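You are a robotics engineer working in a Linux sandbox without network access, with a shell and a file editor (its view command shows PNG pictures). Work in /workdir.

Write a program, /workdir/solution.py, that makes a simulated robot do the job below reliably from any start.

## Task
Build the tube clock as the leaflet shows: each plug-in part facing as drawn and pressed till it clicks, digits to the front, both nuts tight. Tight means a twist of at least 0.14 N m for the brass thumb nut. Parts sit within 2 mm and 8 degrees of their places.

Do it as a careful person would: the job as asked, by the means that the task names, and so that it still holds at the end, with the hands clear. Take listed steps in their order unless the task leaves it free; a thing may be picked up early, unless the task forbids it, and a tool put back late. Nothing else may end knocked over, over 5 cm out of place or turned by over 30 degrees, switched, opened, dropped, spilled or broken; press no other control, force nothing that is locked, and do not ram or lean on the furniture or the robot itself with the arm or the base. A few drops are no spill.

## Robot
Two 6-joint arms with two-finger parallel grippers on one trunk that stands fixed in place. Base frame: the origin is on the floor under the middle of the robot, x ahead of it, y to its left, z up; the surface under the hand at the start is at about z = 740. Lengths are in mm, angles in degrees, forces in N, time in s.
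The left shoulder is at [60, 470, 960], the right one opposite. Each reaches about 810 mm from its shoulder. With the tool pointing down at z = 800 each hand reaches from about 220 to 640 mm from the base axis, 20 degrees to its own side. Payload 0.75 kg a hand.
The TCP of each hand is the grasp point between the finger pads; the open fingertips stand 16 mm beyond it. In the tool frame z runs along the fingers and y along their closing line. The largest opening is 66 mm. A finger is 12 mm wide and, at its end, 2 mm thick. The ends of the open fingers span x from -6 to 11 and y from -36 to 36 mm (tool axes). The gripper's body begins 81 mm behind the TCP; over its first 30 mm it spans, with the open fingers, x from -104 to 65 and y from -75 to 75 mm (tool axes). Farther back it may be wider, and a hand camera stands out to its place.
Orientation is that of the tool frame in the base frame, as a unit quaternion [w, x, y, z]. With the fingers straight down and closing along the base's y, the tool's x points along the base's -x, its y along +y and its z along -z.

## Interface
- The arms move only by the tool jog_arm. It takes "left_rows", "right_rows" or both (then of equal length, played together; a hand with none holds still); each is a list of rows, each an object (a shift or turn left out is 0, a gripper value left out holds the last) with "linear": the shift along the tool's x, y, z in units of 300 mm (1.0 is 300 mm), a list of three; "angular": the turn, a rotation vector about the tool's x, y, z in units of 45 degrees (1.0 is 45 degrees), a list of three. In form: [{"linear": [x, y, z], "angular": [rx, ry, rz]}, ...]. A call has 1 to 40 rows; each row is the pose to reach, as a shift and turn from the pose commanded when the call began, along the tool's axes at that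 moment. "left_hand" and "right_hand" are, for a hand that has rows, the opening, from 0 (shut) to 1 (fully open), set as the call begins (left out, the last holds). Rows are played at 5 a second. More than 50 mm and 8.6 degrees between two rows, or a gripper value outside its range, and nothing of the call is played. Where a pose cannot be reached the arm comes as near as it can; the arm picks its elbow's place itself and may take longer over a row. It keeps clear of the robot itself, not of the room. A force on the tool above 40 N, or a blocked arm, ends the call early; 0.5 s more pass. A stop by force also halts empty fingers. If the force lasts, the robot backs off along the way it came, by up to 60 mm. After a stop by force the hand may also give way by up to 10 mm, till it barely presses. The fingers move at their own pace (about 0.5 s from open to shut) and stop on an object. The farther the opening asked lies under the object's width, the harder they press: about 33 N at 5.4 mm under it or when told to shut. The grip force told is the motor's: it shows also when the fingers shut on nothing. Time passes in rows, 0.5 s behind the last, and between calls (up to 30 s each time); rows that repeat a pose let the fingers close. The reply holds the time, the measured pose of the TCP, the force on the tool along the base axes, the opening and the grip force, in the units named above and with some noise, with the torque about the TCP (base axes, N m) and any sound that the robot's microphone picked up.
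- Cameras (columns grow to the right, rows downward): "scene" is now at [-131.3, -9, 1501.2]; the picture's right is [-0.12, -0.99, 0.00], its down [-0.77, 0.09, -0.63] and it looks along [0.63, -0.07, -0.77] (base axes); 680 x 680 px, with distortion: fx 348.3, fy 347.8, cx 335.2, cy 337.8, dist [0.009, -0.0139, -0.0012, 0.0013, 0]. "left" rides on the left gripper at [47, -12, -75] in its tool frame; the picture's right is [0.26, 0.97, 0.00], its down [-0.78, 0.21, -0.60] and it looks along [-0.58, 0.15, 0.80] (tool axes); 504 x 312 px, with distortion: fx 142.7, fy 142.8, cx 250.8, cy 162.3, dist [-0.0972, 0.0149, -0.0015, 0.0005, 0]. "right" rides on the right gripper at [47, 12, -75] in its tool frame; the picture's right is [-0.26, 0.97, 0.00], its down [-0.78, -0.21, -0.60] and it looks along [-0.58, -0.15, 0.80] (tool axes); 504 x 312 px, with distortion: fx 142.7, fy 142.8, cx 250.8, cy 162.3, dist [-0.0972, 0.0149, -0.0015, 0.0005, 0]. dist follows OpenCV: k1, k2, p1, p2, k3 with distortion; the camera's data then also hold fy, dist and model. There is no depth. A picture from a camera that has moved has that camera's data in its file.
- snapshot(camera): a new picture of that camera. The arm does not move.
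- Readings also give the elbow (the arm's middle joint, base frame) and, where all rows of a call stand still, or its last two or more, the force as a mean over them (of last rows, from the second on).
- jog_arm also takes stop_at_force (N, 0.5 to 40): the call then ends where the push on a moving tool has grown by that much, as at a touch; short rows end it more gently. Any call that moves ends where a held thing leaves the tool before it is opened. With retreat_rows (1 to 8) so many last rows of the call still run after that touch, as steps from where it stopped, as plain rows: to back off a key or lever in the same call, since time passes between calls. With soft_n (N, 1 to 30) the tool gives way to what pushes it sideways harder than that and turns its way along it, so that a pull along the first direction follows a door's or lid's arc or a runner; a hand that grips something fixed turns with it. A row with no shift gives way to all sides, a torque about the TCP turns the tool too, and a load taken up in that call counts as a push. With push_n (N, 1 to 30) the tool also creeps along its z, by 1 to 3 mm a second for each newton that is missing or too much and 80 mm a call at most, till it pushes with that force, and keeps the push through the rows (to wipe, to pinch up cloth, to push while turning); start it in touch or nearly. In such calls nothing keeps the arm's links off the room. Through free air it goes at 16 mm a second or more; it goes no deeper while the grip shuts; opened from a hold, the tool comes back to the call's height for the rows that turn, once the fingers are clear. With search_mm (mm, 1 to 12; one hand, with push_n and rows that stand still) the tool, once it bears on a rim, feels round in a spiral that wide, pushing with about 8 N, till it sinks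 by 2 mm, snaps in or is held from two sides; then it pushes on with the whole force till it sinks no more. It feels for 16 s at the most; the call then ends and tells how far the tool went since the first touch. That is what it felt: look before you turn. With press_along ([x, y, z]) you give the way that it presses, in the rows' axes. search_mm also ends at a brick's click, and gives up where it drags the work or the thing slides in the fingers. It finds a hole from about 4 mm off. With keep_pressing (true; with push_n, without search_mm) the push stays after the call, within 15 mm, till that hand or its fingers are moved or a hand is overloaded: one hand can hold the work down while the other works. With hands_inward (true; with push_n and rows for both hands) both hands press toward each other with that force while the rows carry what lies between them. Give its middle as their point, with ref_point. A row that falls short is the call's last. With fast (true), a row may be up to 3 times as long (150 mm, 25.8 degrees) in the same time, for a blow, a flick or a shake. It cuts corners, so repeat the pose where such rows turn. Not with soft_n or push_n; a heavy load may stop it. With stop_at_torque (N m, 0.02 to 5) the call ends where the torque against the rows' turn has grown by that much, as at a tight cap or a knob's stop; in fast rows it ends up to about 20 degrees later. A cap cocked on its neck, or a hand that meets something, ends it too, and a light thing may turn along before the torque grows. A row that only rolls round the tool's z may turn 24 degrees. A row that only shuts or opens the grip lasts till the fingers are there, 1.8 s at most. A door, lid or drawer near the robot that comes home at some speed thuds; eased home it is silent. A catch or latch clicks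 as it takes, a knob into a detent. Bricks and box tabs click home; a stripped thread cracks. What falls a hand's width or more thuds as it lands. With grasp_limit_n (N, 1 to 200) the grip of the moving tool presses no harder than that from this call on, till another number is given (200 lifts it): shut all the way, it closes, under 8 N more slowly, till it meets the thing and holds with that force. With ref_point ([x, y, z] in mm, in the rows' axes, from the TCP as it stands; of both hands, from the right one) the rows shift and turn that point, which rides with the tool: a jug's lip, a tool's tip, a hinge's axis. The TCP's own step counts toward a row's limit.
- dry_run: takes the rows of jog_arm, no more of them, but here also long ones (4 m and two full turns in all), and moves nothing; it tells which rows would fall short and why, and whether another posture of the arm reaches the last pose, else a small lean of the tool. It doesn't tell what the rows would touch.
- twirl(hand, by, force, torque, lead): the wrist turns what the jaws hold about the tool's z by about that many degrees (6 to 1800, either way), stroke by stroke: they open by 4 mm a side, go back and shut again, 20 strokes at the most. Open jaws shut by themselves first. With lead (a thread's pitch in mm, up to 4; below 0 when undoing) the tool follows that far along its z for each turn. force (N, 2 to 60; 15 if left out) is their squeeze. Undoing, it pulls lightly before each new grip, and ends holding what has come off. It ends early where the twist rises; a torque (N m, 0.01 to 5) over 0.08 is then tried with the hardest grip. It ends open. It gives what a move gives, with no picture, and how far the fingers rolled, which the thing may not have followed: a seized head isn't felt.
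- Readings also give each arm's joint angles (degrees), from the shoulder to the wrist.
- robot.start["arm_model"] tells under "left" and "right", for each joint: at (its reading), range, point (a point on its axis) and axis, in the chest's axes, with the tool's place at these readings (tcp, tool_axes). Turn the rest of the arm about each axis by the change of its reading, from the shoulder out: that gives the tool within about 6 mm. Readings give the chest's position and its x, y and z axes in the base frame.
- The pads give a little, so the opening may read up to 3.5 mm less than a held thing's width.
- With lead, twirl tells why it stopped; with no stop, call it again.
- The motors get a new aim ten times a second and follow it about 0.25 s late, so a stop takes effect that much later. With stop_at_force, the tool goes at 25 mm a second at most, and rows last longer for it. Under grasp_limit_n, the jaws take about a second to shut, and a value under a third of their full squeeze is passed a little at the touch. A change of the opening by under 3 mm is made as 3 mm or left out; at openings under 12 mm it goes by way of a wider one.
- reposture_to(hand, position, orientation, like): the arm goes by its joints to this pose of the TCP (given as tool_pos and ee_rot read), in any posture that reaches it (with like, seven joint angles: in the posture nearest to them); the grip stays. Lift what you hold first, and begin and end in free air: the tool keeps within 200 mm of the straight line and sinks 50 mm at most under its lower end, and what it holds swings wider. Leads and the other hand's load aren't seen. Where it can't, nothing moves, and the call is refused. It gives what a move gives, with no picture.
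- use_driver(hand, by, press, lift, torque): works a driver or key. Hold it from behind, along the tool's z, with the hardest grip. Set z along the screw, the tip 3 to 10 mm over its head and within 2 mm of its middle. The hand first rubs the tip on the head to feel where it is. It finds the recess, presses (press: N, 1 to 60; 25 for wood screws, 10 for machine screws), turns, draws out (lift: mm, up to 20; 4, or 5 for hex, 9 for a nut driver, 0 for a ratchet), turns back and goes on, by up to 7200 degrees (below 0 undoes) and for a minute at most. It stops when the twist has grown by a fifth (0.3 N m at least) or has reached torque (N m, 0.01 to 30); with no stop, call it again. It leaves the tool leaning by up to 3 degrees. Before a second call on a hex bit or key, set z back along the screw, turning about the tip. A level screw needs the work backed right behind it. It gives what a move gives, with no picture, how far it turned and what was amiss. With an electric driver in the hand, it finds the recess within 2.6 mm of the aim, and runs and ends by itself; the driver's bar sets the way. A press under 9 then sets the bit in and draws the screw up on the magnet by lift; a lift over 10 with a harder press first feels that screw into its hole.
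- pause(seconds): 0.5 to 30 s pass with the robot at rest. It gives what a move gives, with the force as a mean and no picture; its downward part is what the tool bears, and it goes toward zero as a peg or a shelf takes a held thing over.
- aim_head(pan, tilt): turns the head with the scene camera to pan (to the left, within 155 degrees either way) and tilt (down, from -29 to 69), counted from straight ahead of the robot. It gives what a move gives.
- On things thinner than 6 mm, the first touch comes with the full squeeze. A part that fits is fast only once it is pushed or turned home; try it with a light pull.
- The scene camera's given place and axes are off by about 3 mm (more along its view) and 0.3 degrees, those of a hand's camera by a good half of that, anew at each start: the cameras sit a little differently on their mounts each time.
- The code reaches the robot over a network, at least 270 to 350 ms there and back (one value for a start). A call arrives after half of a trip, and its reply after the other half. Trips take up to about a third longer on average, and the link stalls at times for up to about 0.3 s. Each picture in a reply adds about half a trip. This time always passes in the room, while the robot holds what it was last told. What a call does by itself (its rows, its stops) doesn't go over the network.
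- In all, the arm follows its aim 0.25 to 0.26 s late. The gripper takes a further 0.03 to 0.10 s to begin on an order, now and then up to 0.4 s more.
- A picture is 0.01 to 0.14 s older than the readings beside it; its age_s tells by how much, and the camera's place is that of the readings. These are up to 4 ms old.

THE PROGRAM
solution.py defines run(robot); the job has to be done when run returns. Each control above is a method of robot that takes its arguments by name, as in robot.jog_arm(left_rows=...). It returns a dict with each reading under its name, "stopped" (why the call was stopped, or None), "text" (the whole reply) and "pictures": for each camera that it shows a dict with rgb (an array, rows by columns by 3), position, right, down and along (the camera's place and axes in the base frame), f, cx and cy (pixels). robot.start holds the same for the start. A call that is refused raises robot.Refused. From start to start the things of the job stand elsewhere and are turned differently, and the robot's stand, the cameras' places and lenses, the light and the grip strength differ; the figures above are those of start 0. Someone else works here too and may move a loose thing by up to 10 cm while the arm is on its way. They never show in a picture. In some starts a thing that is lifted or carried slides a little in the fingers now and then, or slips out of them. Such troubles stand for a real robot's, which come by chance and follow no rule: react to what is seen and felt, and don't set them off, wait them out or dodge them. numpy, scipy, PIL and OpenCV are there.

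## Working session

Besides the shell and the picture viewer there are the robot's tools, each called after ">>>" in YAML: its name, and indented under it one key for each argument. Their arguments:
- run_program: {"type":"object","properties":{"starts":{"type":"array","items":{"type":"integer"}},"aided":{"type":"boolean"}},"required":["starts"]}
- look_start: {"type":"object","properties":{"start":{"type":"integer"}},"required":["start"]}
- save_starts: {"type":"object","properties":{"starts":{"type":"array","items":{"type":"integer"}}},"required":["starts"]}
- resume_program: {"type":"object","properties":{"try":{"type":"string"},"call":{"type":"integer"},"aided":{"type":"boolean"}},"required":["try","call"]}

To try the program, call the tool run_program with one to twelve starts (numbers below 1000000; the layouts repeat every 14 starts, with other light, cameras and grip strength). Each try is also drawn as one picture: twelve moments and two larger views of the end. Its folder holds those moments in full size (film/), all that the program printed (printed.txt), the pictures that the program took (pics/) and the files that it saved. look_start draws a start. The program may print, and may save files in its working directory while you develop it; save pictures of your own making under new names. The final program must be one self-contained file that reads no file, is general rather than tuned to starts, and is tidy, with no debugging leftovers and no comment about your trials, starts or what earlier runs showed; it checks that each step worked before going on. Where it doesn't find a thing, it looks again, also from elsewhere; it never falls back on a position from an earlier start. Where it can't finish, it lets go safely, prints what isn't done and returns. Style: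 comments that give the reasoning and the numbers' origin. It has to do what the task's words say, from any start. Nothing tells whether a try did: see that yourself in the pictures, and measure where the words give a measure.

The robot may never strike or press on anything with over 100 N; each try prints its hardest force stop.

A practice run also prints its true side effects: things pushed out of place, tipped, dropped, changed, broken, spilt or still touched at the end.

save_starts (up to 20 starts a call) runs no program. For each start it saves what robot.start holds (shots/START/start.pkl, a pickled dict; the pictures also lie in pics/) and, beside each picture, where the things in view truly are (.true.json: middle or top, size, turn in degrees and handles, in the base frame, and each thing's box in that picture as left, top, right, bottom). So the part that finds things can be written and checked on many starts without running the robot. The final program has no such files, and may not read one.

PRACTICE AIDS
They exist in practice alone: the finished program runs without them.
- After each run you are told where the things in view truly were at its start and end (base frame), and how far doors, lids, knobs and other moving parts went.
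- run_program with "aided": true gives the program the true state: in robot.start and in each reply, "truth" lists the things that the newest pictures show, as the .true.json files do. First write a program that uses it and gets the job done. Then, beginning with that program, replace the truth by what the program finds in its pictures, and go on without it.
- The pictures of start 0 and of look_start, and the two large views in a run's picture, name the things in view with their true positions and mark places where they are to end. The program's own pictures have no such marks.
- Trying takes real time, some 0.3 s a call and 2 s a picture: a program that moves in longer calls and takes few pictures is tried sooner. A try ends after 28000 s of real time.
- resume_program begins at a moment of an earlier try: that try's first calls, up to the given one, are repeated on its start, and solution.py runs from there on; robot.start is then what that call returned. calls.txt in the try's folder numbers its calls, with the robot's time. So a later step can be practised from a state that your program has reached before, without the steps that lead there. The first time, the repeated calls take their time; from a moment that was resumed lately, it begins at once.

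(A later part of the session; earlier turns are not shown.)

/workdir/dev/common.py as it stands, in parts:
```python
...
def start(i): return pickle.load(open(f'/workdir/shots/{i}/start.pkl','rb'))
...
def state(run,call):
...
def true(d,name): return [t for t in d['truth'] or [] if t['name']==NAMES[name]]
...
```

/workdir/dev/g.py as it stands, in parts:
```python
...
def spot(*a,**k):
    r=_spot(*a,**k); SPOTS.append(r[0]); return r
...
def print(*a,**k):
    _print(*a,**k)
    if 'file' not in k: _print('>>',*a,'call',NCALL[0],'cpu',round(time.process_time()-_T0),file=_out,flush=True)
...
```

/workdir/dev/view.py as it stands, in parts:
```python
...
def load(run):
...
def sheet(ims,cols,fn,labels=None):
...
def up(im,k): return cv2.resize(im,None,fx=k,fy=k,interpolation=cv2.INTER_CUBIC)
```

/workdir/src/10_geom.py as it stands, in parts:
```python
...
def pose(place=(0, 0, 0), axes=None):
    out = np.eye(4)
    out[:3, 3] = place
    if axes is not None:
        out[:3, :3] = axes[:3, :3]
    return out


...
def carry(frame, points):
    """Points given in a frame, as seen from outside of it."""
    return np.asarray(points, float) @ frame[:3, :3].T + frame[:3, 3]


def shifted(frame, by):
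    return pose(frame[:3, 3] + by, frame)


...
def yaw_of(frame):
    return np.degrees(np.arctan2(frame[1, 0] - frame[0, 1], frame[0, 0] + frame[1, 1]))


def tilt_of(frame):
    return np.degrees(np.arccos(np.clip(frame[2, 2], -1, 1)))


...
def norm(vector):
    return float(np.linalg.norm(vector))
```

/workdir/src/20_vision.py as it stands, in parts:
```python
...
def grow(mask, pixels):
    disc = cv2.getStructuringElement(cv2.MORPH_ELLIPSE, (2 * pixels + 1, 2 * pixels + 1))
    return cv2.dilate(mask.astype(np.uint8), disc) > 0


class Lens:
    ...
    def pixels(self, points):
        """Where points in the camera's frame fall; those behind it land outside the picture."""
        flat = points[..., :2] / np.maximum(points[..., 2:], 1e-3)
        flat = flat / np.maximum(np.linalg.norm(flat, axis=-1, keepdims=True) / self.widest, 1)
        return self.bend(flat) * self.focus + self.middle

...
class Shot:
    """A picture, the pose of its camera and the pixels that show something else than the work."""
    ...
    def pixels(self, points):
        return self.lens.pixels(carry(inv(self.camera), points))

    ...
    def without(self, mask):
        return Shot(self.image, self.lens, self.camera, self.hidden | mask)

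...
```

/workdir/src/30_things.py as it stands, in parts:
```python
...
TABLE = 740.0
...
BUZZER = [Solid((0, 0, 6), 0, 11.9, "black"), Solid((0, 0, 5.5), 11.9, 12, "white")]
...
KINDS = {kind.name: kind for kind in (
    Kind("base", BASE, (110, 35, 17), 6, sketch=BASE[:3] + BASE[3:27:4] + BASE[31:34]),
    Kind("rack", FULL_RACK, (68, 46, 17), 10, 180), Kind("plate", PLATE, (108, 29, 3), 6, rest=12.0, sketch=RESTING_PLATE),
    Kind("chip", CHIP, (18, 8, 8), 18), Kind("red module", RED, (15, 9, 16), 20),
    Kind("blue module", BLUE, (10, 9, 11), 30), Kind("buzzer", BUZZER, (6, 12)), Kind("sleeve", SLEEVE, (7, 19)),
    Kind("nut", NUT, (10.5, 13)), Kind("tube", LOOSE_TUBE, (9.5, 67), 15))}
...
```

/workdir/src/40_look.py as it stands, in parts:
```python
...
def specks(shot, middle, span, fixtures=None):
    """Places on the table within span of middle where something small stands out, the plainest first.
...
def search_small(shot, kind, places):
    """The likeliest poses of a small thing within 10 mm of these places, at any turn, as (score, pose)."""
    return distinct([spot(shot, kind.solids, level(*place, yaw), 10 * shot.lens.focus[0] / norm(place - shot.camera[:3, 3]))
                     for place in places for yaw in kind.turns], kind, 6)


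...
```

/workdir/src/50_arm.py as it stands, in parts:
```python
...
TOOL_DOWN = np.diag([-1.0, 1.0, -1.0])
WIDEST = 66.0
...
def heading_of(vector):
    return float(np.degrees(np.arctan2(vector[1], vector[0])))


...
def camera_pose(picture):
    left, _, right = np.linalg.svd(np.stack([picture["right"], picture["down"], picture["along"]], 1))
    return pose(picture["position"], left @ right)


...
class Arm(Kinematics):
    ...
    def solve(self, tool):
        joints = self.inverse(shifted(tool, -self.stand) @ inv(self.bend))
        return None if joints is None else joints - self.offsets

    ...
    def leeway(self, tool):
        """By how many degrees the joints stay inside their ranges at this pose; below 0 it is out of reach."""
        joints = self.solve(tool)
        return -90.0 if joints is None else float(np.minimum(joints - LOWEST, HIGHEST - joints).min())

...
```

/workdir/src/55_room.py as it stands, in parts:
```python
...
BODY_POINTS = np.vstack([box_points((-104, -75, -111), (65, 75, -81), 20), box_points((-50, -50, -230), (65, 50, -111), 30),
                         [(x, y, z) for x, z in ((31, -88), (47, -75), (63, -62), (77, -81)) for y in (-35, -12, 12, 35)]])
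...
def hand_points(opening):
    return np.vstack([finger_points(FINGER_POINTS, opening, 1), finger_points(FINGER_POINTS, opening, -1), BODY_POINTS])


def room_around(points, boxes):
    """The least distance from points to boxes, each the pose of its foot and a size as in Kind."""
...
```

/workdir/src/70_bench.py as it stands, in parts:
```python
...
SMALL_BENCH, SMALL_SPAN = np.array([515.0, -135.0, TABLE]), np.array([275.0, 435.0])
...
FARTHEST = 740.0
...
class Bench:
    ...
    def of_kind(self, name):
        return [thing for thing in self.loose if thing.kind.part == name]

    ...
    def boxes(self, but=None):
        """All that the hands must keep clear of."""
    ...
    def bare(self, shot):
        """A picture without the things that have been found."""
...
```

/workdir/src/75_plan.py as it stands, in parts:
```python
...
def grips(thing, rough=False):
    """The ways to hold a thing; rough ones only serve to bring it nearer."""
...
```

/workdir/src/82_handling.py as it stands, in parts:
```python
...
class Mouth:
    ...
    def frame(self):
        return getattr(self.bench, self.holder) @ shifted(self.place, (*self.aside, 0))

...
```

View /workdir/runs/055_start39/film.png

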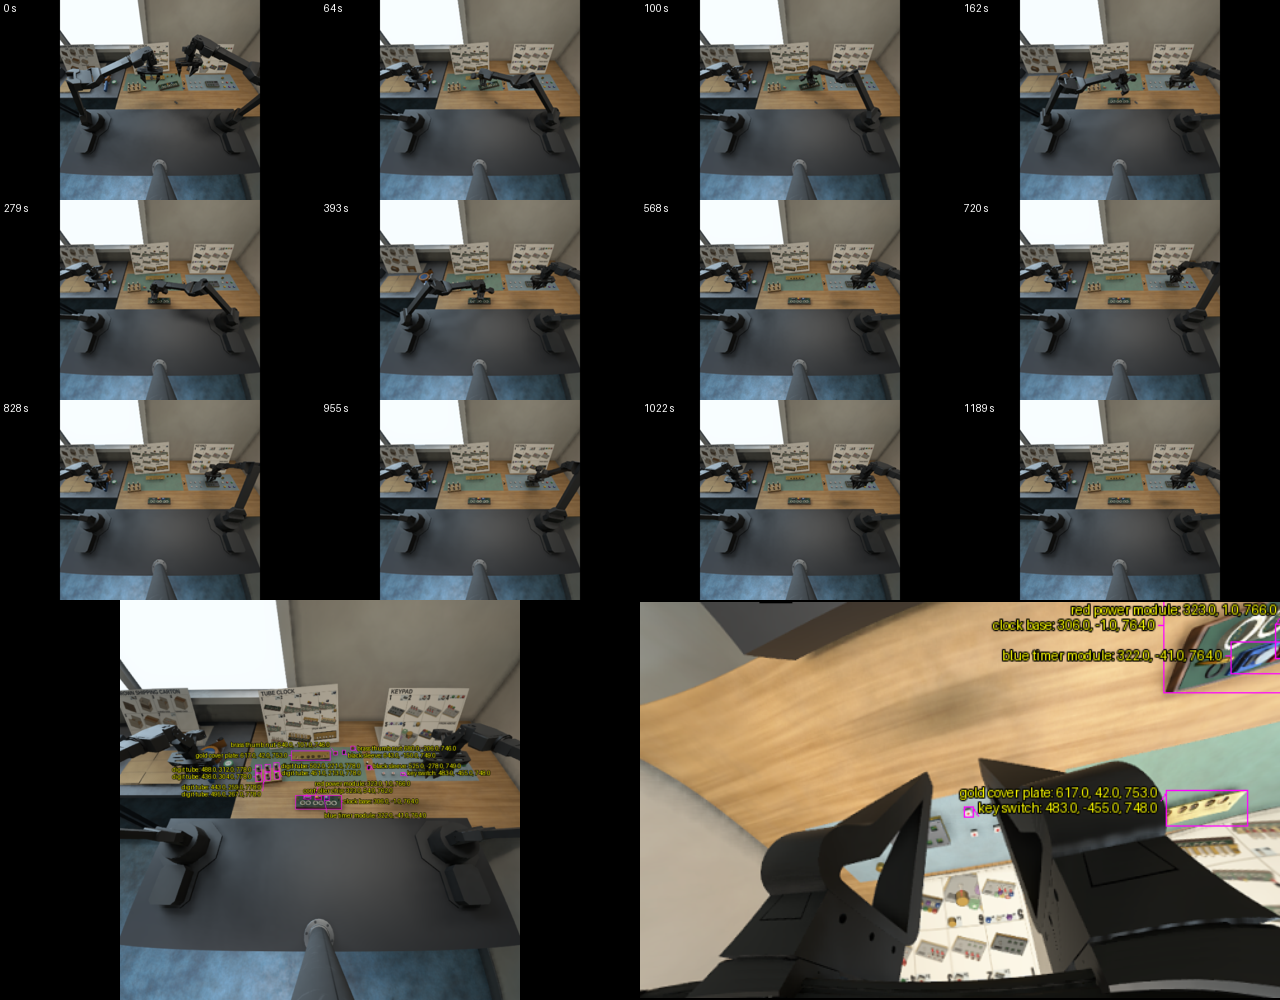

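```bash
cd /workdir/dev; cat > t1.py <<'E'
from common import *
S=load('055_start39')
ims=[up(S[0]['rgb'][280:400,330:560],4),up(S[12]['rgb'][280:400,330:560],4)]
sheet(ims,1,'/workdir/v/a.png',['0','12'])
sheet([up(S[i]['rgb'],1.4) for i in (45,47,48,49)],2,'/workdir/v/b.png',['45','47','48','49'])
for i in range(40,50): print(i,S[i]['tag'],S[i]['side'])
E
python t1.py
```

```text
40 see_both right
41 see_both right
42 press_on right
43 scene scene
44 scene scene
45 see_loose right
46 scene scene
47 look_at right
48 look_at right
49 look_at right
```

View /workdir/v/a.png

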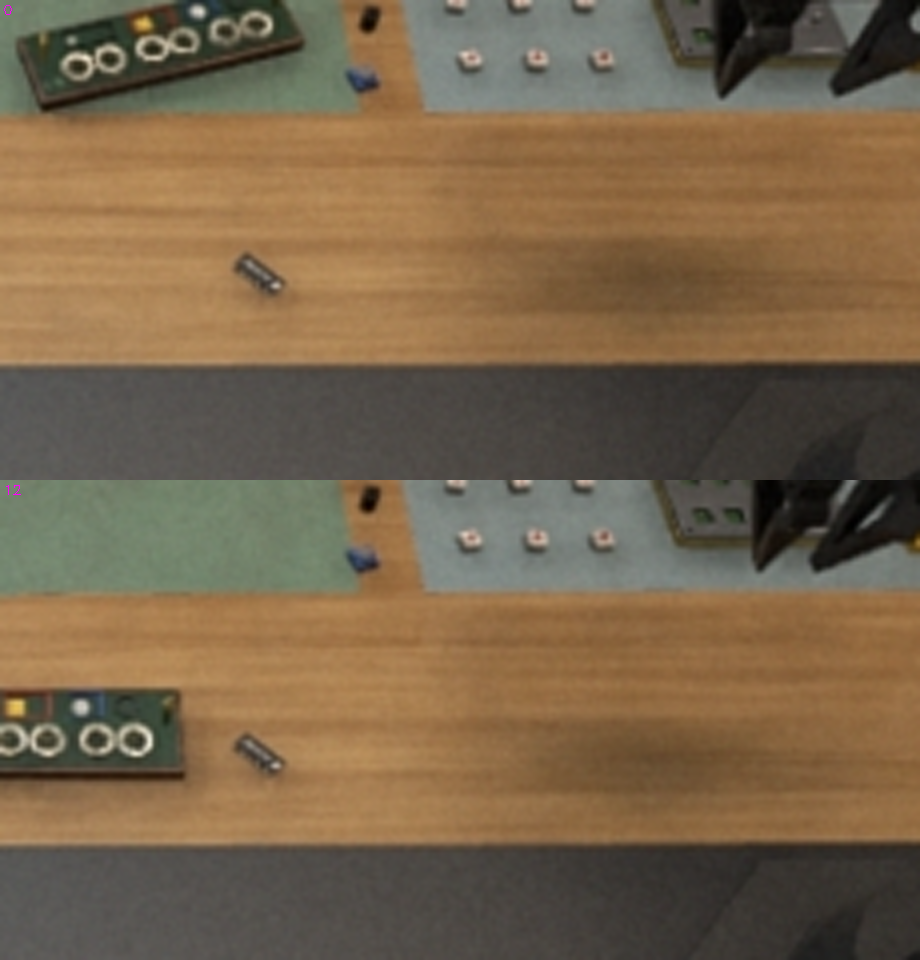

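View /workdir/v/b.png

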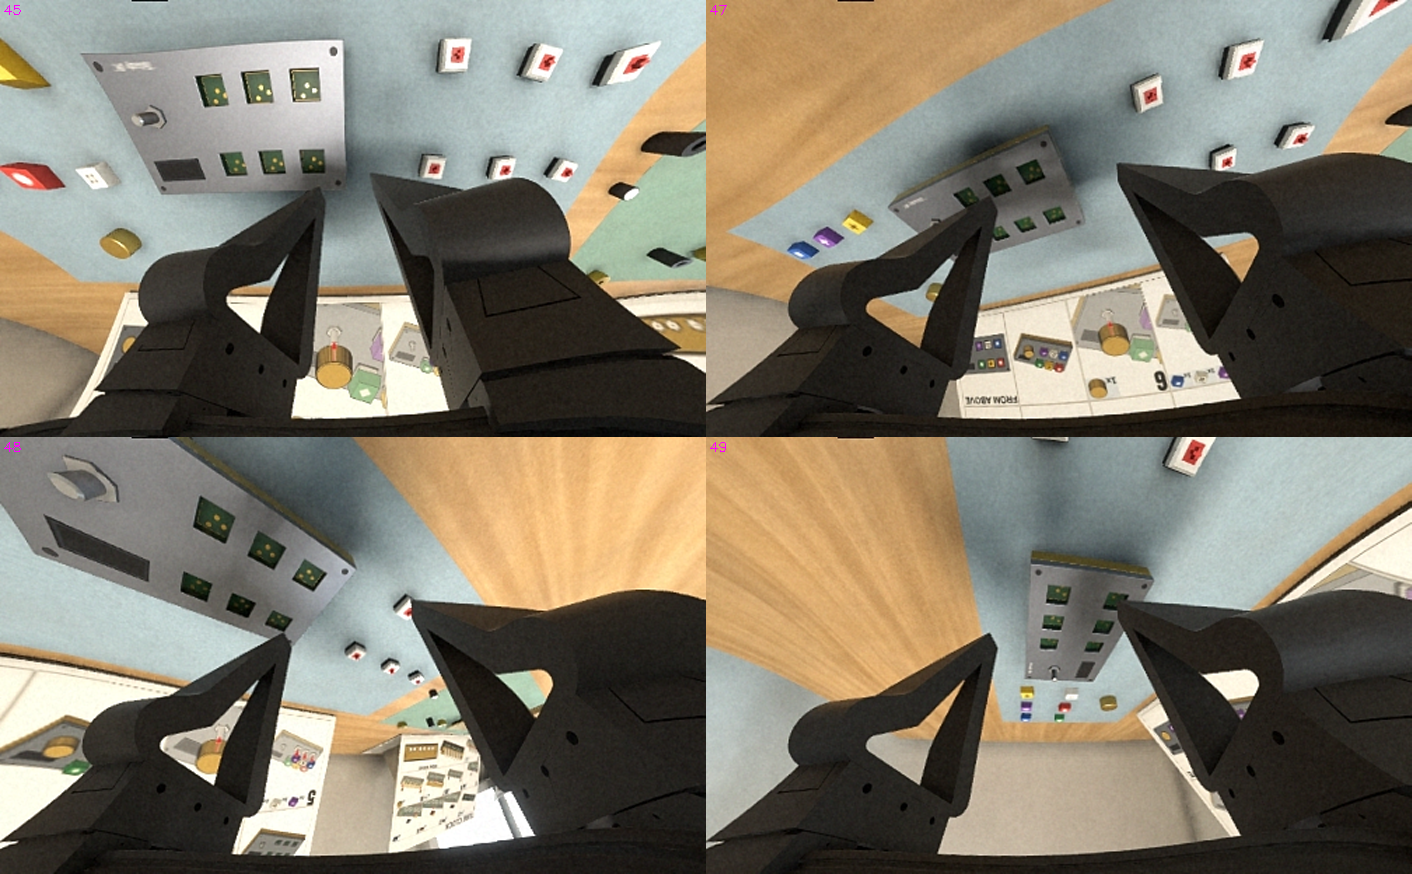

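```bash
cd /workdir/dev; cat > t1.py <<'E'
from common import *
S=load('055_start39')
ims=[up(S[i]['rgb'][190:310,300:560],4) for i in (0,12)]
sheet(ims,1,'/workdir/v/a.png',['0','12'])
job=state('055_start39',237); b=job.bench
d=S[43]; 
sh=Shot(d['rgb'],b.lens,shifted(camera_pose(d['picture']),b.amiss))
bs=b.bare(sh)
P=specks(bs,SMALL_BENCH,SMALL_SPAN,b.fixtures); print(len(P), b.fixtures is None)
for i,p in enumerate(P[:70]):
    r=search_small(bs,KINDS['buzzer'],[p])[0]
    print(i,p[:2].round(),round(r[0],2),end=' | ')
print()
for t in true(S[45],'buzzer'): print(t)
p=np.array([562,-278,740.]); print(sh.pixels(p), spot(bs,BUZZER,pose(p),3)[0])
E
python t1.py
```

```text
11 False
0 [ 544. -514.] 0.53 | 1 [ 482. -515.] 0.44 | 2 [ 674. -556.] 0.18 | 3 [ 673. -569.] 0.17 | 4 [ 438. -561.] -0.67 | 5 [ 438. -530.] -1.03 | 6 [260.  86.] 0.42 | 7 [ 544. -565.] 0.04 | 8 [ 478. -555.] 0.09 | 9 [ 506. -541.] 0.23 | 10 [ 506. -563.] 0.3 | 
{'name': 'round buzzer', 'centre': [562.0, -276.0, 746.0], 'size': [12.0, 12.0, 12.0], 'yaw': -70.0, 'tilt': 0, 'foot_top_z': [740.0, 752.0]}
[420.13 276.52] 0.6555110216140747
```

View /workdir/v/a.png

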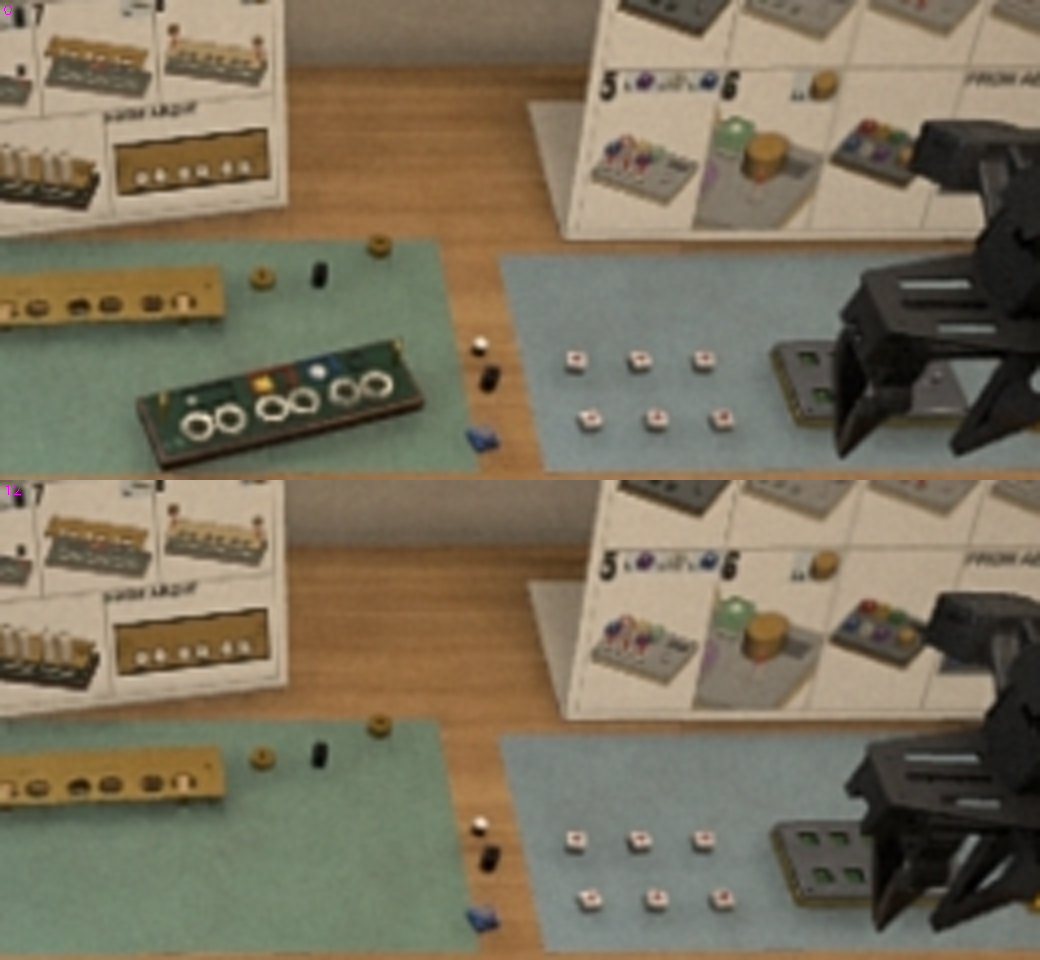

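```bash
cd /workdir/dev; cat > t1.py <<'E'
from common import *
S=load('055_start39')
job=state('055_start39',3); b=job.bench
for t in b.loose: 
    if not t.racked: print(t.kind.name,t.frame[:2,3])
d=S[0]; 
sh=Shot(d['rgb'],b.lens,shifted(camera_pose(d['picture']),b.amiss))
hands = np.zeros(sh.hidden.shape, np.uint8)
for arm in job.arms:
    cv2.fillPoly(hands, [cv2.convexHull(sh.pixels(carry(arm.tool, hand_points(WIDEST))).astype(np.int32))], 1)
sh=sh.without(grow(hands, 6))
b.loose=[t for t in b.loose if t.racked or t.kind.large]
bs=b.bare(sh)
P=specks(bs,SMALL_BENCH,SMALL_SPAN); print(len(P))
P=[p for p in P if min(norm((p - arm.shoulder)[:2]) for arm in job.arms) < FARTHEST]; print(len(P))
for i,p in enumerate(P[:70]):
    print(i,p[:2].round(),*['%s %.2f'%(k[:3],search_small(bs,KINDS[k],[p])[0][0]) for k in ('buzzer','sleeve','nut','chip')])
E
python t1.py | head -60
```

```text
plate [603.9   38.77]
sleeve [ 632.28 -151.25]
nut [ 665.83 -205.78]
nut [ 627.73 -103.27]
sleeve [ 515.39 -280.24]
chip [ 283.01 -166.67]
red module [467.42 146.34]
blue module [ 458.22 -265.47]
buzzer [ 544.18 -521.79]
57
42
0 [ 515. -280.] buz 0.57 sle 0.82 nut 0.71 chi 0.54
1 [ 779. -458.] buz 0.53 sle 0.57 nut 0.59 chi 0.64
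2 [ 632. -151.] buz 0.68 sle 0.91 nut 0.69 chi 0.70
3 [733. 264.] buz 0.49 sle 0.46 nut 0.54 chi 0.57
4 [765. 297.] buz -0.18 sle -0.83 nut -0.06 chi -0.39
5 [459. 146.] buz 0.41 sle 0.24 nut 0.42 chi 0.51
6 [ 450. -267.] buz 0.64 sle 0.43 nut 0.43 chi 0.54
7 [723. 213.] buz 0.46 sle 0.38 nut 0.51 chi 0.50
8 [728. 242.] buz 0.39 sle 0.35 nut 0.46 chi 0.57
9 [ 710. -475.] buz -0.45 sle -1.22 nut -0.19 chi -0.79
10 [687. 265.] buz -0.14 sle -0.34 nut -0.05 chi -0.20
11 [682. 247.] buz 0.09 sle -0.55 nut 0.02 chi -0.29
12 [ 277. -169.] buz 0.48 sle 0.40 nut 0.45 chi 0.80
13 [ 773. -555.] buz 0.53 sle 0.46 nut 0.69 chi 0.60
14 [ 540. -517.] buz 0.60 sle 0.54 nut 0.65 chi 0.78
15 [ 715. -399.] buz -0.65 sle -2.01 nut -0.32 chi -1.20
16 [ 666. -206.] buz 0.51 sle 0.39 nut 0.87 chi 0.40
17 [ 554. -279.] buz 0.48 sle -0.53 nut 0.12 chi 0.16
18 [ 789. -512.] buz 0.21 sle -1.59 nut -0.11 chi -0.49
19 [ 628. -103.] buz 0.48 sle 0.16 nut 0.84 chi 0.25
20 [ 669. -476.] buz 0.14 sle -0.85 nut 0.18 chi -0.02
21 [ 466. -401.] buz 0.49 sle -2.32 nut -0.74 chi -1.36
22 [ 438. -318.] buz -0.80 sle -3.62 nut -0.74 chi -1.09
23 [ 527. -453.] buz 0.50 sle -2.60 nut -0.74 chi -1.28
24 [ 528. -398.] buz 0.55 sle -2.14 nut -0.60 chi -1.04
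25 [ 502. -517.] buz 0.43 sle 0.44 nut 0.52 chi 0.65
26 [ 670. -411.] buz -0.03 sle -1.08 nut 0.17 chi -0.20
27 [ 670. -390.] buz -0.01 sle -1.16 nut 0.15 chi -0.24
28 [ 675. -363.] buz -0.04 sle -1.05 nut 0.31 chi -0.41
29 [ 670. -438.] buz -0.01 sle -0.98 nut 0.15 chi -0.20
30 [ 466. -351.] buz 0.41 sle -2.53 nut -1.00 chi -1.26
31 [ 528. -350.] buz 0.42 sle -2.73 nut -0.86 chi -1.63
32 [ 679. -527.] buz 0.12 sle -1.19 nut 0.09 chi -0.10
33 [ 646. -320.] buz -0.79 sle -3.36 nut -0.79 chi -1.58
34 [ 465. -453.] buz 0.05 sle -3.69 nut -0.92 chi -1.59
35 [ 666. -247.] buz -1.13 sle -4.03 nut -0.71 chi -1.35
36 [ 438. -505.] buz -1.43 sle -2.12 nut -1.10 chi -0.79
37 [ 720. -361.] buz -0.42 sle -1.63 nut 0.11 chi -0.56
38 [ 741. -361.] buz -0.58 sle -1.92 nut 0.11 chi -0.80
39 [395. 282.] buz 0.33 sle 0.30 nut 0.47 chi 0.39
40 [420. -41.] buz 0.36 sle 0.39 nut 0.43 chi 0.46
41 [ 774. -359.] buz -0.73 sle -2.15 nut -0.02 chi -0.87
```

```bash
cd /workdir; cut -c1-230 runs/055_start41/out.txt | grep -v '^   \(held\|press\|HEARD\)' | sed -n 1,75p
```

```text
survey #0 base err [0.2 -1.9 0.0] -0.2 plat [-0.1 -2.8 0.0] -0.1|slee [0.0 -4.4 0.0]|slee [0.7 -4.2 0.0]|chip [-0.8 -6.2 0.0] -3.0|nut [-0.1 -5.4 0.0]|nut [0.7 -4.3 0.0]|red  [0.1 -3.9 0.0] 6.0|buzz [-1.4 -1.9 -0.0]|blue [1.2 -3.4
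learn left 7 blur 0.8 mount [-0.3 -0.6 -1.0] off [-0.7 -0.1 0.2 0.8 -2.7 -2.2] stand [-1.5 -0.2 0.0] err [3.8 -1.5 0.0] -0.6
== place_base call 18
  plan sleeve [312.2 -80.8] 0.0 left lean 15 roll -0 w 14 to [440.0 150.0] leeway 11.21 28.61
   loose #8 sleeve 0.93 moved [-1.0 2.0 0.0] err [3.2 -1.8 0.0]
   loose #9 sleeve 0.94 moved [1.0 -1.6 0.0] err [4.2 -3.4 0.0]
   table left 0.93 err [3.8 -2.9 0.9]
   gripped #10 0.95 moved [1.1 -0.0 -0.3 0.0] tip 1.41 err [2.6 -1.7 -0.1]
  took sleeve open 12.9 grip 26.8 call 33
  plan base [324.8 80.5] 68.42 left lean -0 roll -0 w 19 to [300.0 -20.0] leeway 27.79 16.76
   loose #11 base 0.91 moved [-0.1 -0.2 -0.0] err [3.7 -1.7 0.0] -0.6
   loose #12 base 0.87 moved [-0.2 0.3 0.1] err [3.6 -1.5 0.0] -0.6
   gripped #13 0.84 moved [-0.6 0.1 -0.1 -0.2] tip 19.95 err [3.8 -0.9 0.1] -0.3
  took base open 17.2 grip 25.4 call 54
   call 56 stopped in row 7 (left hand): the held thing left the tool; the  
>> Trouble: the base is no longer in the hand. call 56 cpu 36
== recover call 56 last shot #14 last scores 0.87 0.84 0.86
 line 2253, in place_base  line 2111, in set_down  line 1608, in go  line 1614, in fly  line 1623, in check_hold
survey #15 base err [4.5 -1.5 0.0] 0.3 slee [3.6 -4.0 0.0]|chip [2.7 -5.8 0.0] -3.0|nut [3.4 -5.0 0.0]|nut [4.2 -3.9 0.0]|red  [3.6 -3.5 0.0] 6.0|buzz [2.1 -1.5 -0.0]|blue [4.7 -3.1 -0.5] -5.0|slee [-9.2 5.4 0.0]|plat [3.5 -2.5 0.
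== place_base call 60
  plan base [363.5 77.5] 62.35 left lean -0 roll -0 w 19 to [300.0 -20.0] leeway 23.34 16.76
   loose #16 base 0.91 moved [-0.3 -0.3 -0.5] err [4.2 -1.9 0.0] -0.2
   loose #17 base 0.87 moved [0.3 0.1 0.0] err [4.6 -1.7 0.0] -0.1
   gripped #18 0.85 moved [0.1 0.1 -0.0 -0.1] tip 19.52 err [3.5 -1.8 0.0] -0.0
  took base open 17.2 grip 26.1 call 74
survey #20 base err [3.3 -2.5 0.0] -0.6 slee [3.6 -4.0 0.0]|chip [2.7 -5.8 0.0] -3.0|nut [3.4 -5.0 0.0]|nut [4.2 -3.9 0.0]|red  [3.6 -3.5 0.0] 6.0|buzz [2.1 -1.5 -0.0]|blue [4.7 -3.1 -0.5] -5.0|slee [-9.2 5.4 0.0]|plat [3.5 -2.5 0
learn left 10 blur 0.8 mount [-0.3 -0.6 -1.0] off [-0.6 0.1 -0.1 0.8 -2.5 -2.1] stand [-1.8 -0.3 0.0] err [3.3 -1.9 0.0] -0.8
learn right 7 blur 0.45 mount [3.6 0.5 0.3] off [0.3 0.1 0.0 -0.8 -1.7 0.1] stand [-1.1 -0.6 0.0] err [4.6 -1.3 0.0] -0.6
== chip call 109
  plan chip [616.0 -199.6] 126.0 none
  plan chip [616.0 -199.6] 126.0 right lean 20 roll -0 w 36 to [515.0 -200.0] leeway 12.17 23.57
   loose #31 chip 0.83 moved [0.4 3.4 2.6] err [4.4 -1.2 0.0] -0.4
   loose #32 chip 0.82 moved [-0.3 0.4 1.4] err [4.1 -0.9 0.0] 1.0
   table right 0.15 err [4.0 -0.9 0.2] 1.0
   gripped #33 0.82 moved [0.3 0.3 -0.1 -0.3] tip 2.48 err [4.6 -1.0 0.2] 1.3
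  took chip open 34.9 grip 26.2 call 124
  plan chip [516.2 -198.4] 120.19 right lean 5 roll -0 w 16 to [319.3 34.8] leeway 17.37 14.27
   loose #34 chip 0.90 moved [3.1 -3.6 -1.5] err [5.3 -1.0 0.0] -0.3
   loose #35 chip 0.84 moved [-0.1 -0.1 -0.6] err [5.2 -1.0 0.0] -0.9
   table right 0.0 err [5.2 -1.0 0.0] -0.9
   gripped #36 0.81 moved [-1.1 -0.3 0.1 0.2] tip 4.08 err [4.5 -2.5 -1.0] -0.1
  took chip open 14.5 grip 25.7 call 148
  land [0.0 0.0] 2 calls depth 1.74 at [0.4 0.4]
  land [0.0 0.0] 5 calls depth 0.35 at [0.5 -0.1]
>> chip: in place call 181 cpu 78
== red module call 181
  plan red module [722.9 -224.4] -100.0 none
  plan red module [722.9 -224.4] -100.0 right lean 45 roll -0 w 30 to [515.0 -200.0] leeway 1.02 23.69
   loose #40 red module 0.92 moved [0.8 2.4 -5.3] err [5.7 0.1 0.0] 0.7
  plan red module [723.7 -221.9] -105.33 none
>> Trouble: the red module is out of reach. call 185 cpu 80
== recover call 185 last shot #40 last scores 0.67 0.93 0.68 0.94
 line 2519, in finish  line 2498, in build  line 2376, in mount  line 2276, in fetch  line 2154, in shift
survey #41 base err [5.4 -1.2 0.0] -0.6 slee [4.9 -2.8 0.0]|nut [4.7 -3.9 0.0]|nut [5.6 -2.8 0.0]|red  [5.7 0.1 0.0] 0.7|buzz [3.4 -0.3 -0.0]|blue [6.0 -1.9 -0.5] -5.0|slee [-7.9 6.6 0.0]|plat [4.7 -1.3 0.0] -0.2 rack 
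== red module call 189
  examined #44 red module [724.4 -221.9] err [6.4 0.1 0.0] 0.2
  lies #44 red 0.91 0.89 0.92 0.91 0.89 0.92 | upt 0.17 0.09 0.14 0.07 0.30 0.32 | fal 0.28 0.07 0.07 -0.14 0.10 0.06 | fal 0.16 0.04 0.08 0.09 0.06 0.14 | fal 0.19 0.07 0.13 0.08 0.10 0.08 | fal 0.25 0.04 0.19 0.14 0.15 0.08
  plan red module [724.4 -221.9] -105.76 none
  plan red module [724.4 -221.9] -105.76 none
>> Trouble: the red module is out of reach. call 196 cpu 95
== recover call 196 last shot #44 last scores 0.41 0.36 0.10 0.39
 line 2519, in finish  line 2498, in build  line 2376, in mount  line 2276, in fetch  line 2154, in shift
survey #45 base err [5.3 -1.1 0.0] -0.6 slee [4.9 -2.8 0.0]|nut [4.7 -3.9 0.0]|nut [5.6 -2.8 0.0]|red  [6.4 0.1 0.0] 0.2|buzz [3.4 -0.3 -0.0]|blue [6.0 -1.9 -0.5] -5.0|slee [-7.9 6.6 0.0]|plat [4.7 -1.2 0.0] -0.1 rack 
== red module call 200
  examined #48 red module [724.8 -222.2] err [6.8 -0.2 0.0] 0.5
  lies #48 red 0.91 0.88 0.91 0.91 0.88 0.91 | upt 0.14 0.03 0.14 0.20 0.27 0.36 | fal 0.15 -0.09 0.05 -0.13 0.12 0.00 | fal 0.15 0.18 -0.15 0.16 0.17 0.14 | fal 0.14 0.07 0.11 -0.69 0.10 -0.80 | fal 0.21 0.02 0.16 0.06 0.23 -0.00
  plan red module [724.8 -222.2] -105.53 none
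  plan red module [724.8 -222.2] -105.53 none
>> Trouble: the red module is out of reach. call 207 cpu 108
== recover call 207 last shot #48 last scores 0.46 0.38 0.15 0.41
 line 2519, in finish  line 2498, in build  line 2376, in mount  line 2276, in fetch  line 2154, in shift
survey #49 base err [5.3 -1.2 0.0] -0.6 slee [4.9 -2.8 0.0]|nut [4.7 -3.9 0.0]|nut [5.6 -2.8 0.0]|buzz [3.4 -0.3 -0.0]|blue [6.0 -1.9 -0.5] -5.0|slee [-7.9 6.6 0.0]|plat [4.8 -1.2 0.0] -0.1|red  [4.9 -2.4 0.0] 6.0 rack 
== red module call 211
  examined #52 red module [724.4 -222.5] err [6.4 -0.5 0.0] 0.4
  lies #52 red 0.91 0.89 0.92 0.91 0.89 0.92 | upt 0.25 0.24 0.15 0.39 0.26 0.30 | fal 0.24 0.06 0.10 0.01 0.09 -0.00 | fal 0.23 0.20 -0.10 0.20 0.05 0.08 | fal 0.08 0.00 0.07 0.06 0.15 0.04 | fal 0.22 -0.04 0.04 0.00 0.13 -0.40
```

```bash
cd /workdir/dev; cat > t1.py <<'E'
from common import *
job=state('055_start41',189); b=job.bench
for t in b.loose: 
    if not t.racked: print(t.kind.name,t.frame[:2,3],yaw_of(t.frame))
t=b.of_kind('red module')[0]; arm=job.arms[1]; boxes=b.boxes(t)
for g in grips(t,True):
    T=t.frame@g.tool; j=arm.solve(T)
    if j is None: continue
    cloud = carry(T, hand_points(g.opening)); body = cloud[-len(BODY_POINTS):]
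    print('lean %.0f head %.0f'%(tilt_of(T@pose(axes=TOOL_DOWN)),heading_of(T[:3,2])),j.round(),'lee %.1f %.1f'%(arm.leeway(T),arm.leeway(shifted(T,15*Z))),'room %.1f body %.1f z %.1f'%(room_around(cloud, boxes),room_around(body, boxes),body[:,2].min()-TABLE))
am=start(13)['arm_model']['right']; print(am['range'])
E
python t1.py
```

```text
sleeve [464.87 -89.79] 0.0
nut [ 582.74 -111.86] 0.0
nut [ 624.55 -289.76] 0.0
red module [ 723.72 -221.93] -105.33090346102922
buzzer [434.43  98.66] 0.0
blue module [ 553.01 -267.87] -120.00000000000001
sleeve [441.13 151.58] 30.055057339327135
plate [589.74  37.75] -69.23471025065356
lean 45 head -15 [ 28.  80.  19. -38.  53.  60.] lee -12.4 -9.5 room 26.8 body 26.8 z 20.2
lean 40 head -7 [ 26.  76.  25. -28.  49.  47.] lee -8.3 -6.2 room 28.5 body 28.5 z 28.2
lean 45 head -7 [ 27.  72.  36. -38.  41.  57.] lee -4.3 -2.3 room 19.4 body 19.4 z 20.2
lean 35 head -0 [ 24.  81.  13. -16.  56.  31.] lee -13.0 -9.7 room 34.2 body 34.2 z 36.0
lean 40 head -0 [ 25.  72.  34. -24.  41.  40.] lee -3.9 -2.0 room 28.5 body 28.5 z 28.2
lean 45 head -0 [ 25.  69.  42. -35.  33.  50.] lee -1.1 0.8 room 19.2 body 19.2 z 20.2
[[-175.0, 175.0], [-104.0, 70.0], [0.0, 0.0], [2.0, 178.0], [-175.0, 175.0], [-105.0, 126.0], [-175.0, 175.0]]
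```

```bash
cd /workdir; cut -c1-230 runs/055_start37/out.txt | grep -v '^   \(held\|press\|HEARD\)' | sed -n 1,150p | cut -c1-200 | grep -v '^   \(loose\|table\|gripped\)' | head -110
```

```text
survey #0 base err [-0.3 1.4 0.0] 0.6 plat [-4.8 2.9 0.0] 0.4|buzz [514.6 -119.6]|slee [-2.8 0.7 0.0]|slee [0.9 1.1 0.0]|nut [-3.7 5.6 0.0]|nut [-5.2 2.7 0.0]|blue [3.1 4.4 -0.5] 16.0|red  [-2.0 0.3 0
learn right 7 blur 0.55 mount [0.4 2.7 0.4] off [-0.9 -0.3 0.4 3.7 -0.2 -0.2] stand [0.8 -0.7 0.0] err [-2.2 3.1 0.0] 0.5
== place_base call 18
  plan base [316.8 -154.9] -96.5 right lean -0 roll -0 w 19 to [300.0 -20.0] leeway 37.5 23.51
  took base open 17.1 grip 33.1 call 32
survey #12 base err [-4.1 2.1 0.0] 0.0 buzz [512.6 -117.9]|slee [-4.7 2.4 0.0]|slee [-1.1 2.7 0.0]|nut [-5.7 7.3 0.0]|nut [-7.2 4.4 0.0]|blue [1.2 6.1 -0.5] 16.0|red  [-3.9 2.0 0.0] -5.0|plat [-6.7 4.
learn right 10 blur 0.55 mount [0.4 2.7 0.3] off [-0.8 -0.1 0.2 3.7 -0.0 -0.2] stand [0.8 -1.2 0.0] err [-3.6 2.9 0.0] -0.1
learn left 7 blur 0.45 mount [1.8 -0.7 -0.4] off [-0.9 0.4 -0.2 2.9 0.4 0.7] stand [-1.0 0.4 0.0] err [-2.6 2.5 0.0] -0.1
== chip call 67
== hunt chip 67
hunt found #24 ['[346.4 -594.9 0.0] -2.0']
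  plan chip [797.4 -551.9] 72.0 none
  plan chip [797.4 -551.9] 72.0 none
>> Trouble: the chip is out of reach. call 72 cpu 58
== recover call 72 last shot #24 last scores 0.90 0.93 0.96 0.94
 line 2519, in finish  line 2498, in build  line 2376, in mount  line 2276, in fetch  line 2154, in shift
survey #25 base err [-2.6 2.7 0.0] -0.0 buzz [-2.9 4.5 -0.0]|slee [-3.2 2.8 0.0]|slee [0.4 3.2 0.0]|nut [-4.2 7.7 0.0]|nut [-5.7 4.9 0.0]|blue [2.7 6.6 -0.5] 16.0|red  [-2.5 2.4 0.0] -5.0|chip [346.4 
== chip call 73
  lies #25 
>> Trouble: no chip lies there. call 74 cpu 61
== recover call 74 last shot #25 last scores 0.74 0.71 -0.01 0.08
 line 2266, in fetch  line 2257, in check_lie  line 2163, in stand_up  line 2626, in _ex2  line 1797, in examine
survey #26 base err [-2.6 2.7 0.0] -0.0 buzz [-2.9 4.5 -0.0]|slee [-3.2 2.8 0.0]|slee [0.4 3.2 0.0]|nut [-4.2 7.7 0.0]|nut [-5.7 4.9 0.0]|blue [2.7 6.6 -0.5] 16.0|red  [-2.5 2.4 0.0] -5.0|plat [-5.1 5
== chip call 78
  examined #29 chip [448.0 45.8] err [-3.0 2.8 -0.0] 1.0
  lies #29 chi 0.80 0.51 0.80 0.10 0.17 -0.56 | upt 0.26 0.16 0.30 0.25 0.15 0.31 | fal 0.30 0.25 0.42 0.30 0.24 0.40 | fal 0.29 0.18 0.40 0.29 0.18 0.39
  plan chip [448.0 45.8] 75.02 left lean -0 roll -0 w 16 to [318.5 34.7] leeway 7.82 23.79
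  took chip open 14.3 grip 33.0 call 101
  land [0.0 0.0] 2 calls depth 1.21 at [0.2 0.0]
  land [0.0 0.0] 11 calls depth 1.1 at [-0.5 -0.3]
>> chip: in place call 136 cpu 80
== red module call 136
  plan red module [469.5 -111.6] -20.0 right lean -0 roll -0 w 18 to [318.3 -17.9] leeway 14.98 20.8
  took red module open 17.1 grip 32.8 call 152
  land [0.0 0.0] 3 calls depth -0.22 at [-0.8 0.2]
  land [0.0 0.0] 5 calls depth 1.7 at [0.2 -0.4]
>> red module: in place call 181 cpu 84
== blue module call 181
  plan blue module [655.7 -409.4] 120.0 right lean -20 roll -0 w 18 to [317.8 -60.8] leeway 6.77 24.27
  plan blue module [652.4 -412.4] 104.71 right lean 15 roll 0 w 18 to [317.8 -60.8] leeway 2.17 30.64
  took blue module open 17.1 grip 32.6 call 214
  land [0.0 0.0] 3 calls depth 3.11 at [1.2 -0.6]
  land [0.0 0.0] 8 calls depth 0.32 at [-0.4 0.7]
  land [0.0 0.0] 8 calls depth 0.22 at [0.1 -0.1]
  land [0.6 0.0] 4 calls depth 0.02 at [-0.4 0.3]
  land [-0.6 0.0] 9 calls depth -2.2 at [-1.1 0.7]
  land [0.0 0.6] 3 calls depth -2.1 at [-1.0 0.8]
  land [0.0 -0.6] 4 calls depth -2.21 at [-0.9 1.2]
  land [0.0 0.0] 1 calls depth -1.55 at [-0.6 0.5]
  land [1.1 0.0] 11 calls depth 0.5 at [-0.9 -0.2]
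  land [-1.1 0.0] 4 calls depth -1.76 at [-1.9 0.3]
  land [0.6 0.6] 6 calls depth -1.68 at [-1.8 0.5]
  land [-0.6 -0.6] 3 calls depth -1.57 at [-1.5 1.6]
  land [0.6 -0.6] 7 calls depth 0.25 at [-0.5 -0.0]
  land [-0.6 0.6] 4 calls depth -1.45 at [-1.5 0.7]
  land [0.0 0.0] 6 calls depth -1.62 at [-1.1 0.5]
>> Trouble: the blue module does not go into its place. call 328 cpu 94
== recover call 328 last shot #53 last scores 0.81 0.82 0.82 0.83
 line 2498, in build  line 2379, in mount  line 2327, in plug_in  line 2304, in set_module  line 2062, in pecks
survey #54 base err [-2.4 2.6 0.0] 0.3 buzz [-2.9 4.5 -0.0]|slee [-3.2 2.8 0.0]|slee [0.4 3.2 0.0]|nut [-4.2 7.7 0.0]|nut [-5.7 4.9 0.0]|blue [-1.8 1.8 -0.5] -0.1|plat [-5.0 5.3 0.0] 0.3 rack 
== blue module call 340
  plan blue module [517.2 -374.2] 179.94 right lean -0 roll -0 w 18 to [315.2 -55.6] leeway 27.75 26.68
  took blue module open 17.1 grip 33.1 call 354
  land [0.0 0.0] 1 calls depth 1.28 at [0.3 0.0]
  land [0.0 0.0] 6 calls depth 2.04 at [0.3 -0.2]
>> blue module: in place call 382 cpu 103
== buzzer call 382
  plan buzzer [514.1 -117.5] 0.0 right lean 10 roll -0 w 12 to [314.5 -85.8] leeway 15.24 30.94
  took buzzer open 10.5 grip 33.3 call 394
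  land [0.0 0.0] 1 calls depth 3.24 at [-1.7 -0.7]
  land [0.0 0.0] 8 calls depth 0.18 at [0.1 0.9]
  land [0.0 0.0] 8 calls depth 0.21 at [0.6 1.0]
  land [0.6 0.0] 4 calls depth -1.76 at [0.4 1.6]
  land [-0.6 0.0] 2 calls depth 0.3 at [0.2 0.2]
  land [0.0 0.6] 4 calls depth -1.72 at [0.8 0.9]
  land [0.0 -0.6] 4 calls depth 0.11 at [0.4 0.2]
  land [0.0 0.0] 4 calls depth -1.84 at [1.3 1.2]
  land [1.1 0.0] 6 calls depth 0.09 at [0.2 0.3]
  land [-1.1 0.0] 13 calls depth -1.99 at [0.6 1.0]
  land [0.6 0.6] 2 calls depth -1.85 at [0.3 0.7]
  land [-0.6 -0.6] 5 calls depth 0.11 at [0.1 -0.1]
  land [0.6 -0.6] 4 calls depth 0.17 at [-0.9 0.8]
  land [-0.6 0.6] 4 calls depth 0.34 at [0.1 0.0]
  land [0.0 0.0] 3 calls depth 0.42 at [1.2 1.0]
>> Trouble: the buzzer does not go into its place. call 502 cpu 114
== recover call 502 last shot #71 last scores 0.89 0.88 0.86 0.88
 line 2498, in build  line 2379, in mount  line 2327, in plug_in  line 2304, in set_module  line 2062, in pecks
survey #72 base err [-2.2 2.6 0.0] 0.7 slee [-3.2 2.8 0.0]|slee [0.4 3.2 0.0]|nut [-4.2 7.7 0.0]|nut [-5.7 4.9 0.0]|buzz [-2.4 1.9 0.0]|plat [-5.1 5.3 0.0] 0.3 rack 
== buzzer call 515
  plan buzzer [492.6 -148.1] 0.2 right lean -0 roll -0 w 12 to [317.8 -77.2] leeway 15.43 29.54
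  took buzzer open 10.5 grip 33.0 call 530
  land [0.0 0.0] 2 calls depth 1.58 at [-0.7 -0.2]
  land [0.0 0.0] 7 calls depth 1.6 at [-0.1 -0.1]
>> buzzer: in place call 562 cpu 121
== sleeve call 562
  plan sleeve [405.8 -53.2] 0.0 right lean -0 roll -0 w 14 to [305.0 -104.5] leeway 15.22 34.37
  took sleeve open 12.7 grip 33.1 call 576
  land [0.0 0.0] 4 calls depth 1.49 at [0.3 -0.0]
  land [0.0 0.0] 6 calls depth 1.94 at [0.5 0.1]
  lower 6.5 depth 8.13 F [1.9 1.9 -1.1]
  lower 31.0 depth 30.4 F [-0.3 1.6 -0.2]
>> sleeve: in place call 600 cpu 124
== sleeve call 600
  plan sleeve [444.4 -256.8] 0.0 right lean 15 roll -0 w 14 to [302.8 91.0] leeway 18.33 12.44
  took sleeve open 12.1 grip 33.0 call 613
  land [0.0 0.0] 7 calls depth 1.94 at [-0.1 -0.0]
  lower 6.5 depth 2.18 F [-1.8 -4.1 3.5]
  land [0.0 0.0] 4 calls depth 1.44 at [0.1 -0.2]
  land [0.8 0.0] 4 calls depth 2.62 at [-0.4 0.3]
  lower 6.5 depth 6.0 F [-0.1 0.7 -0.1]
```

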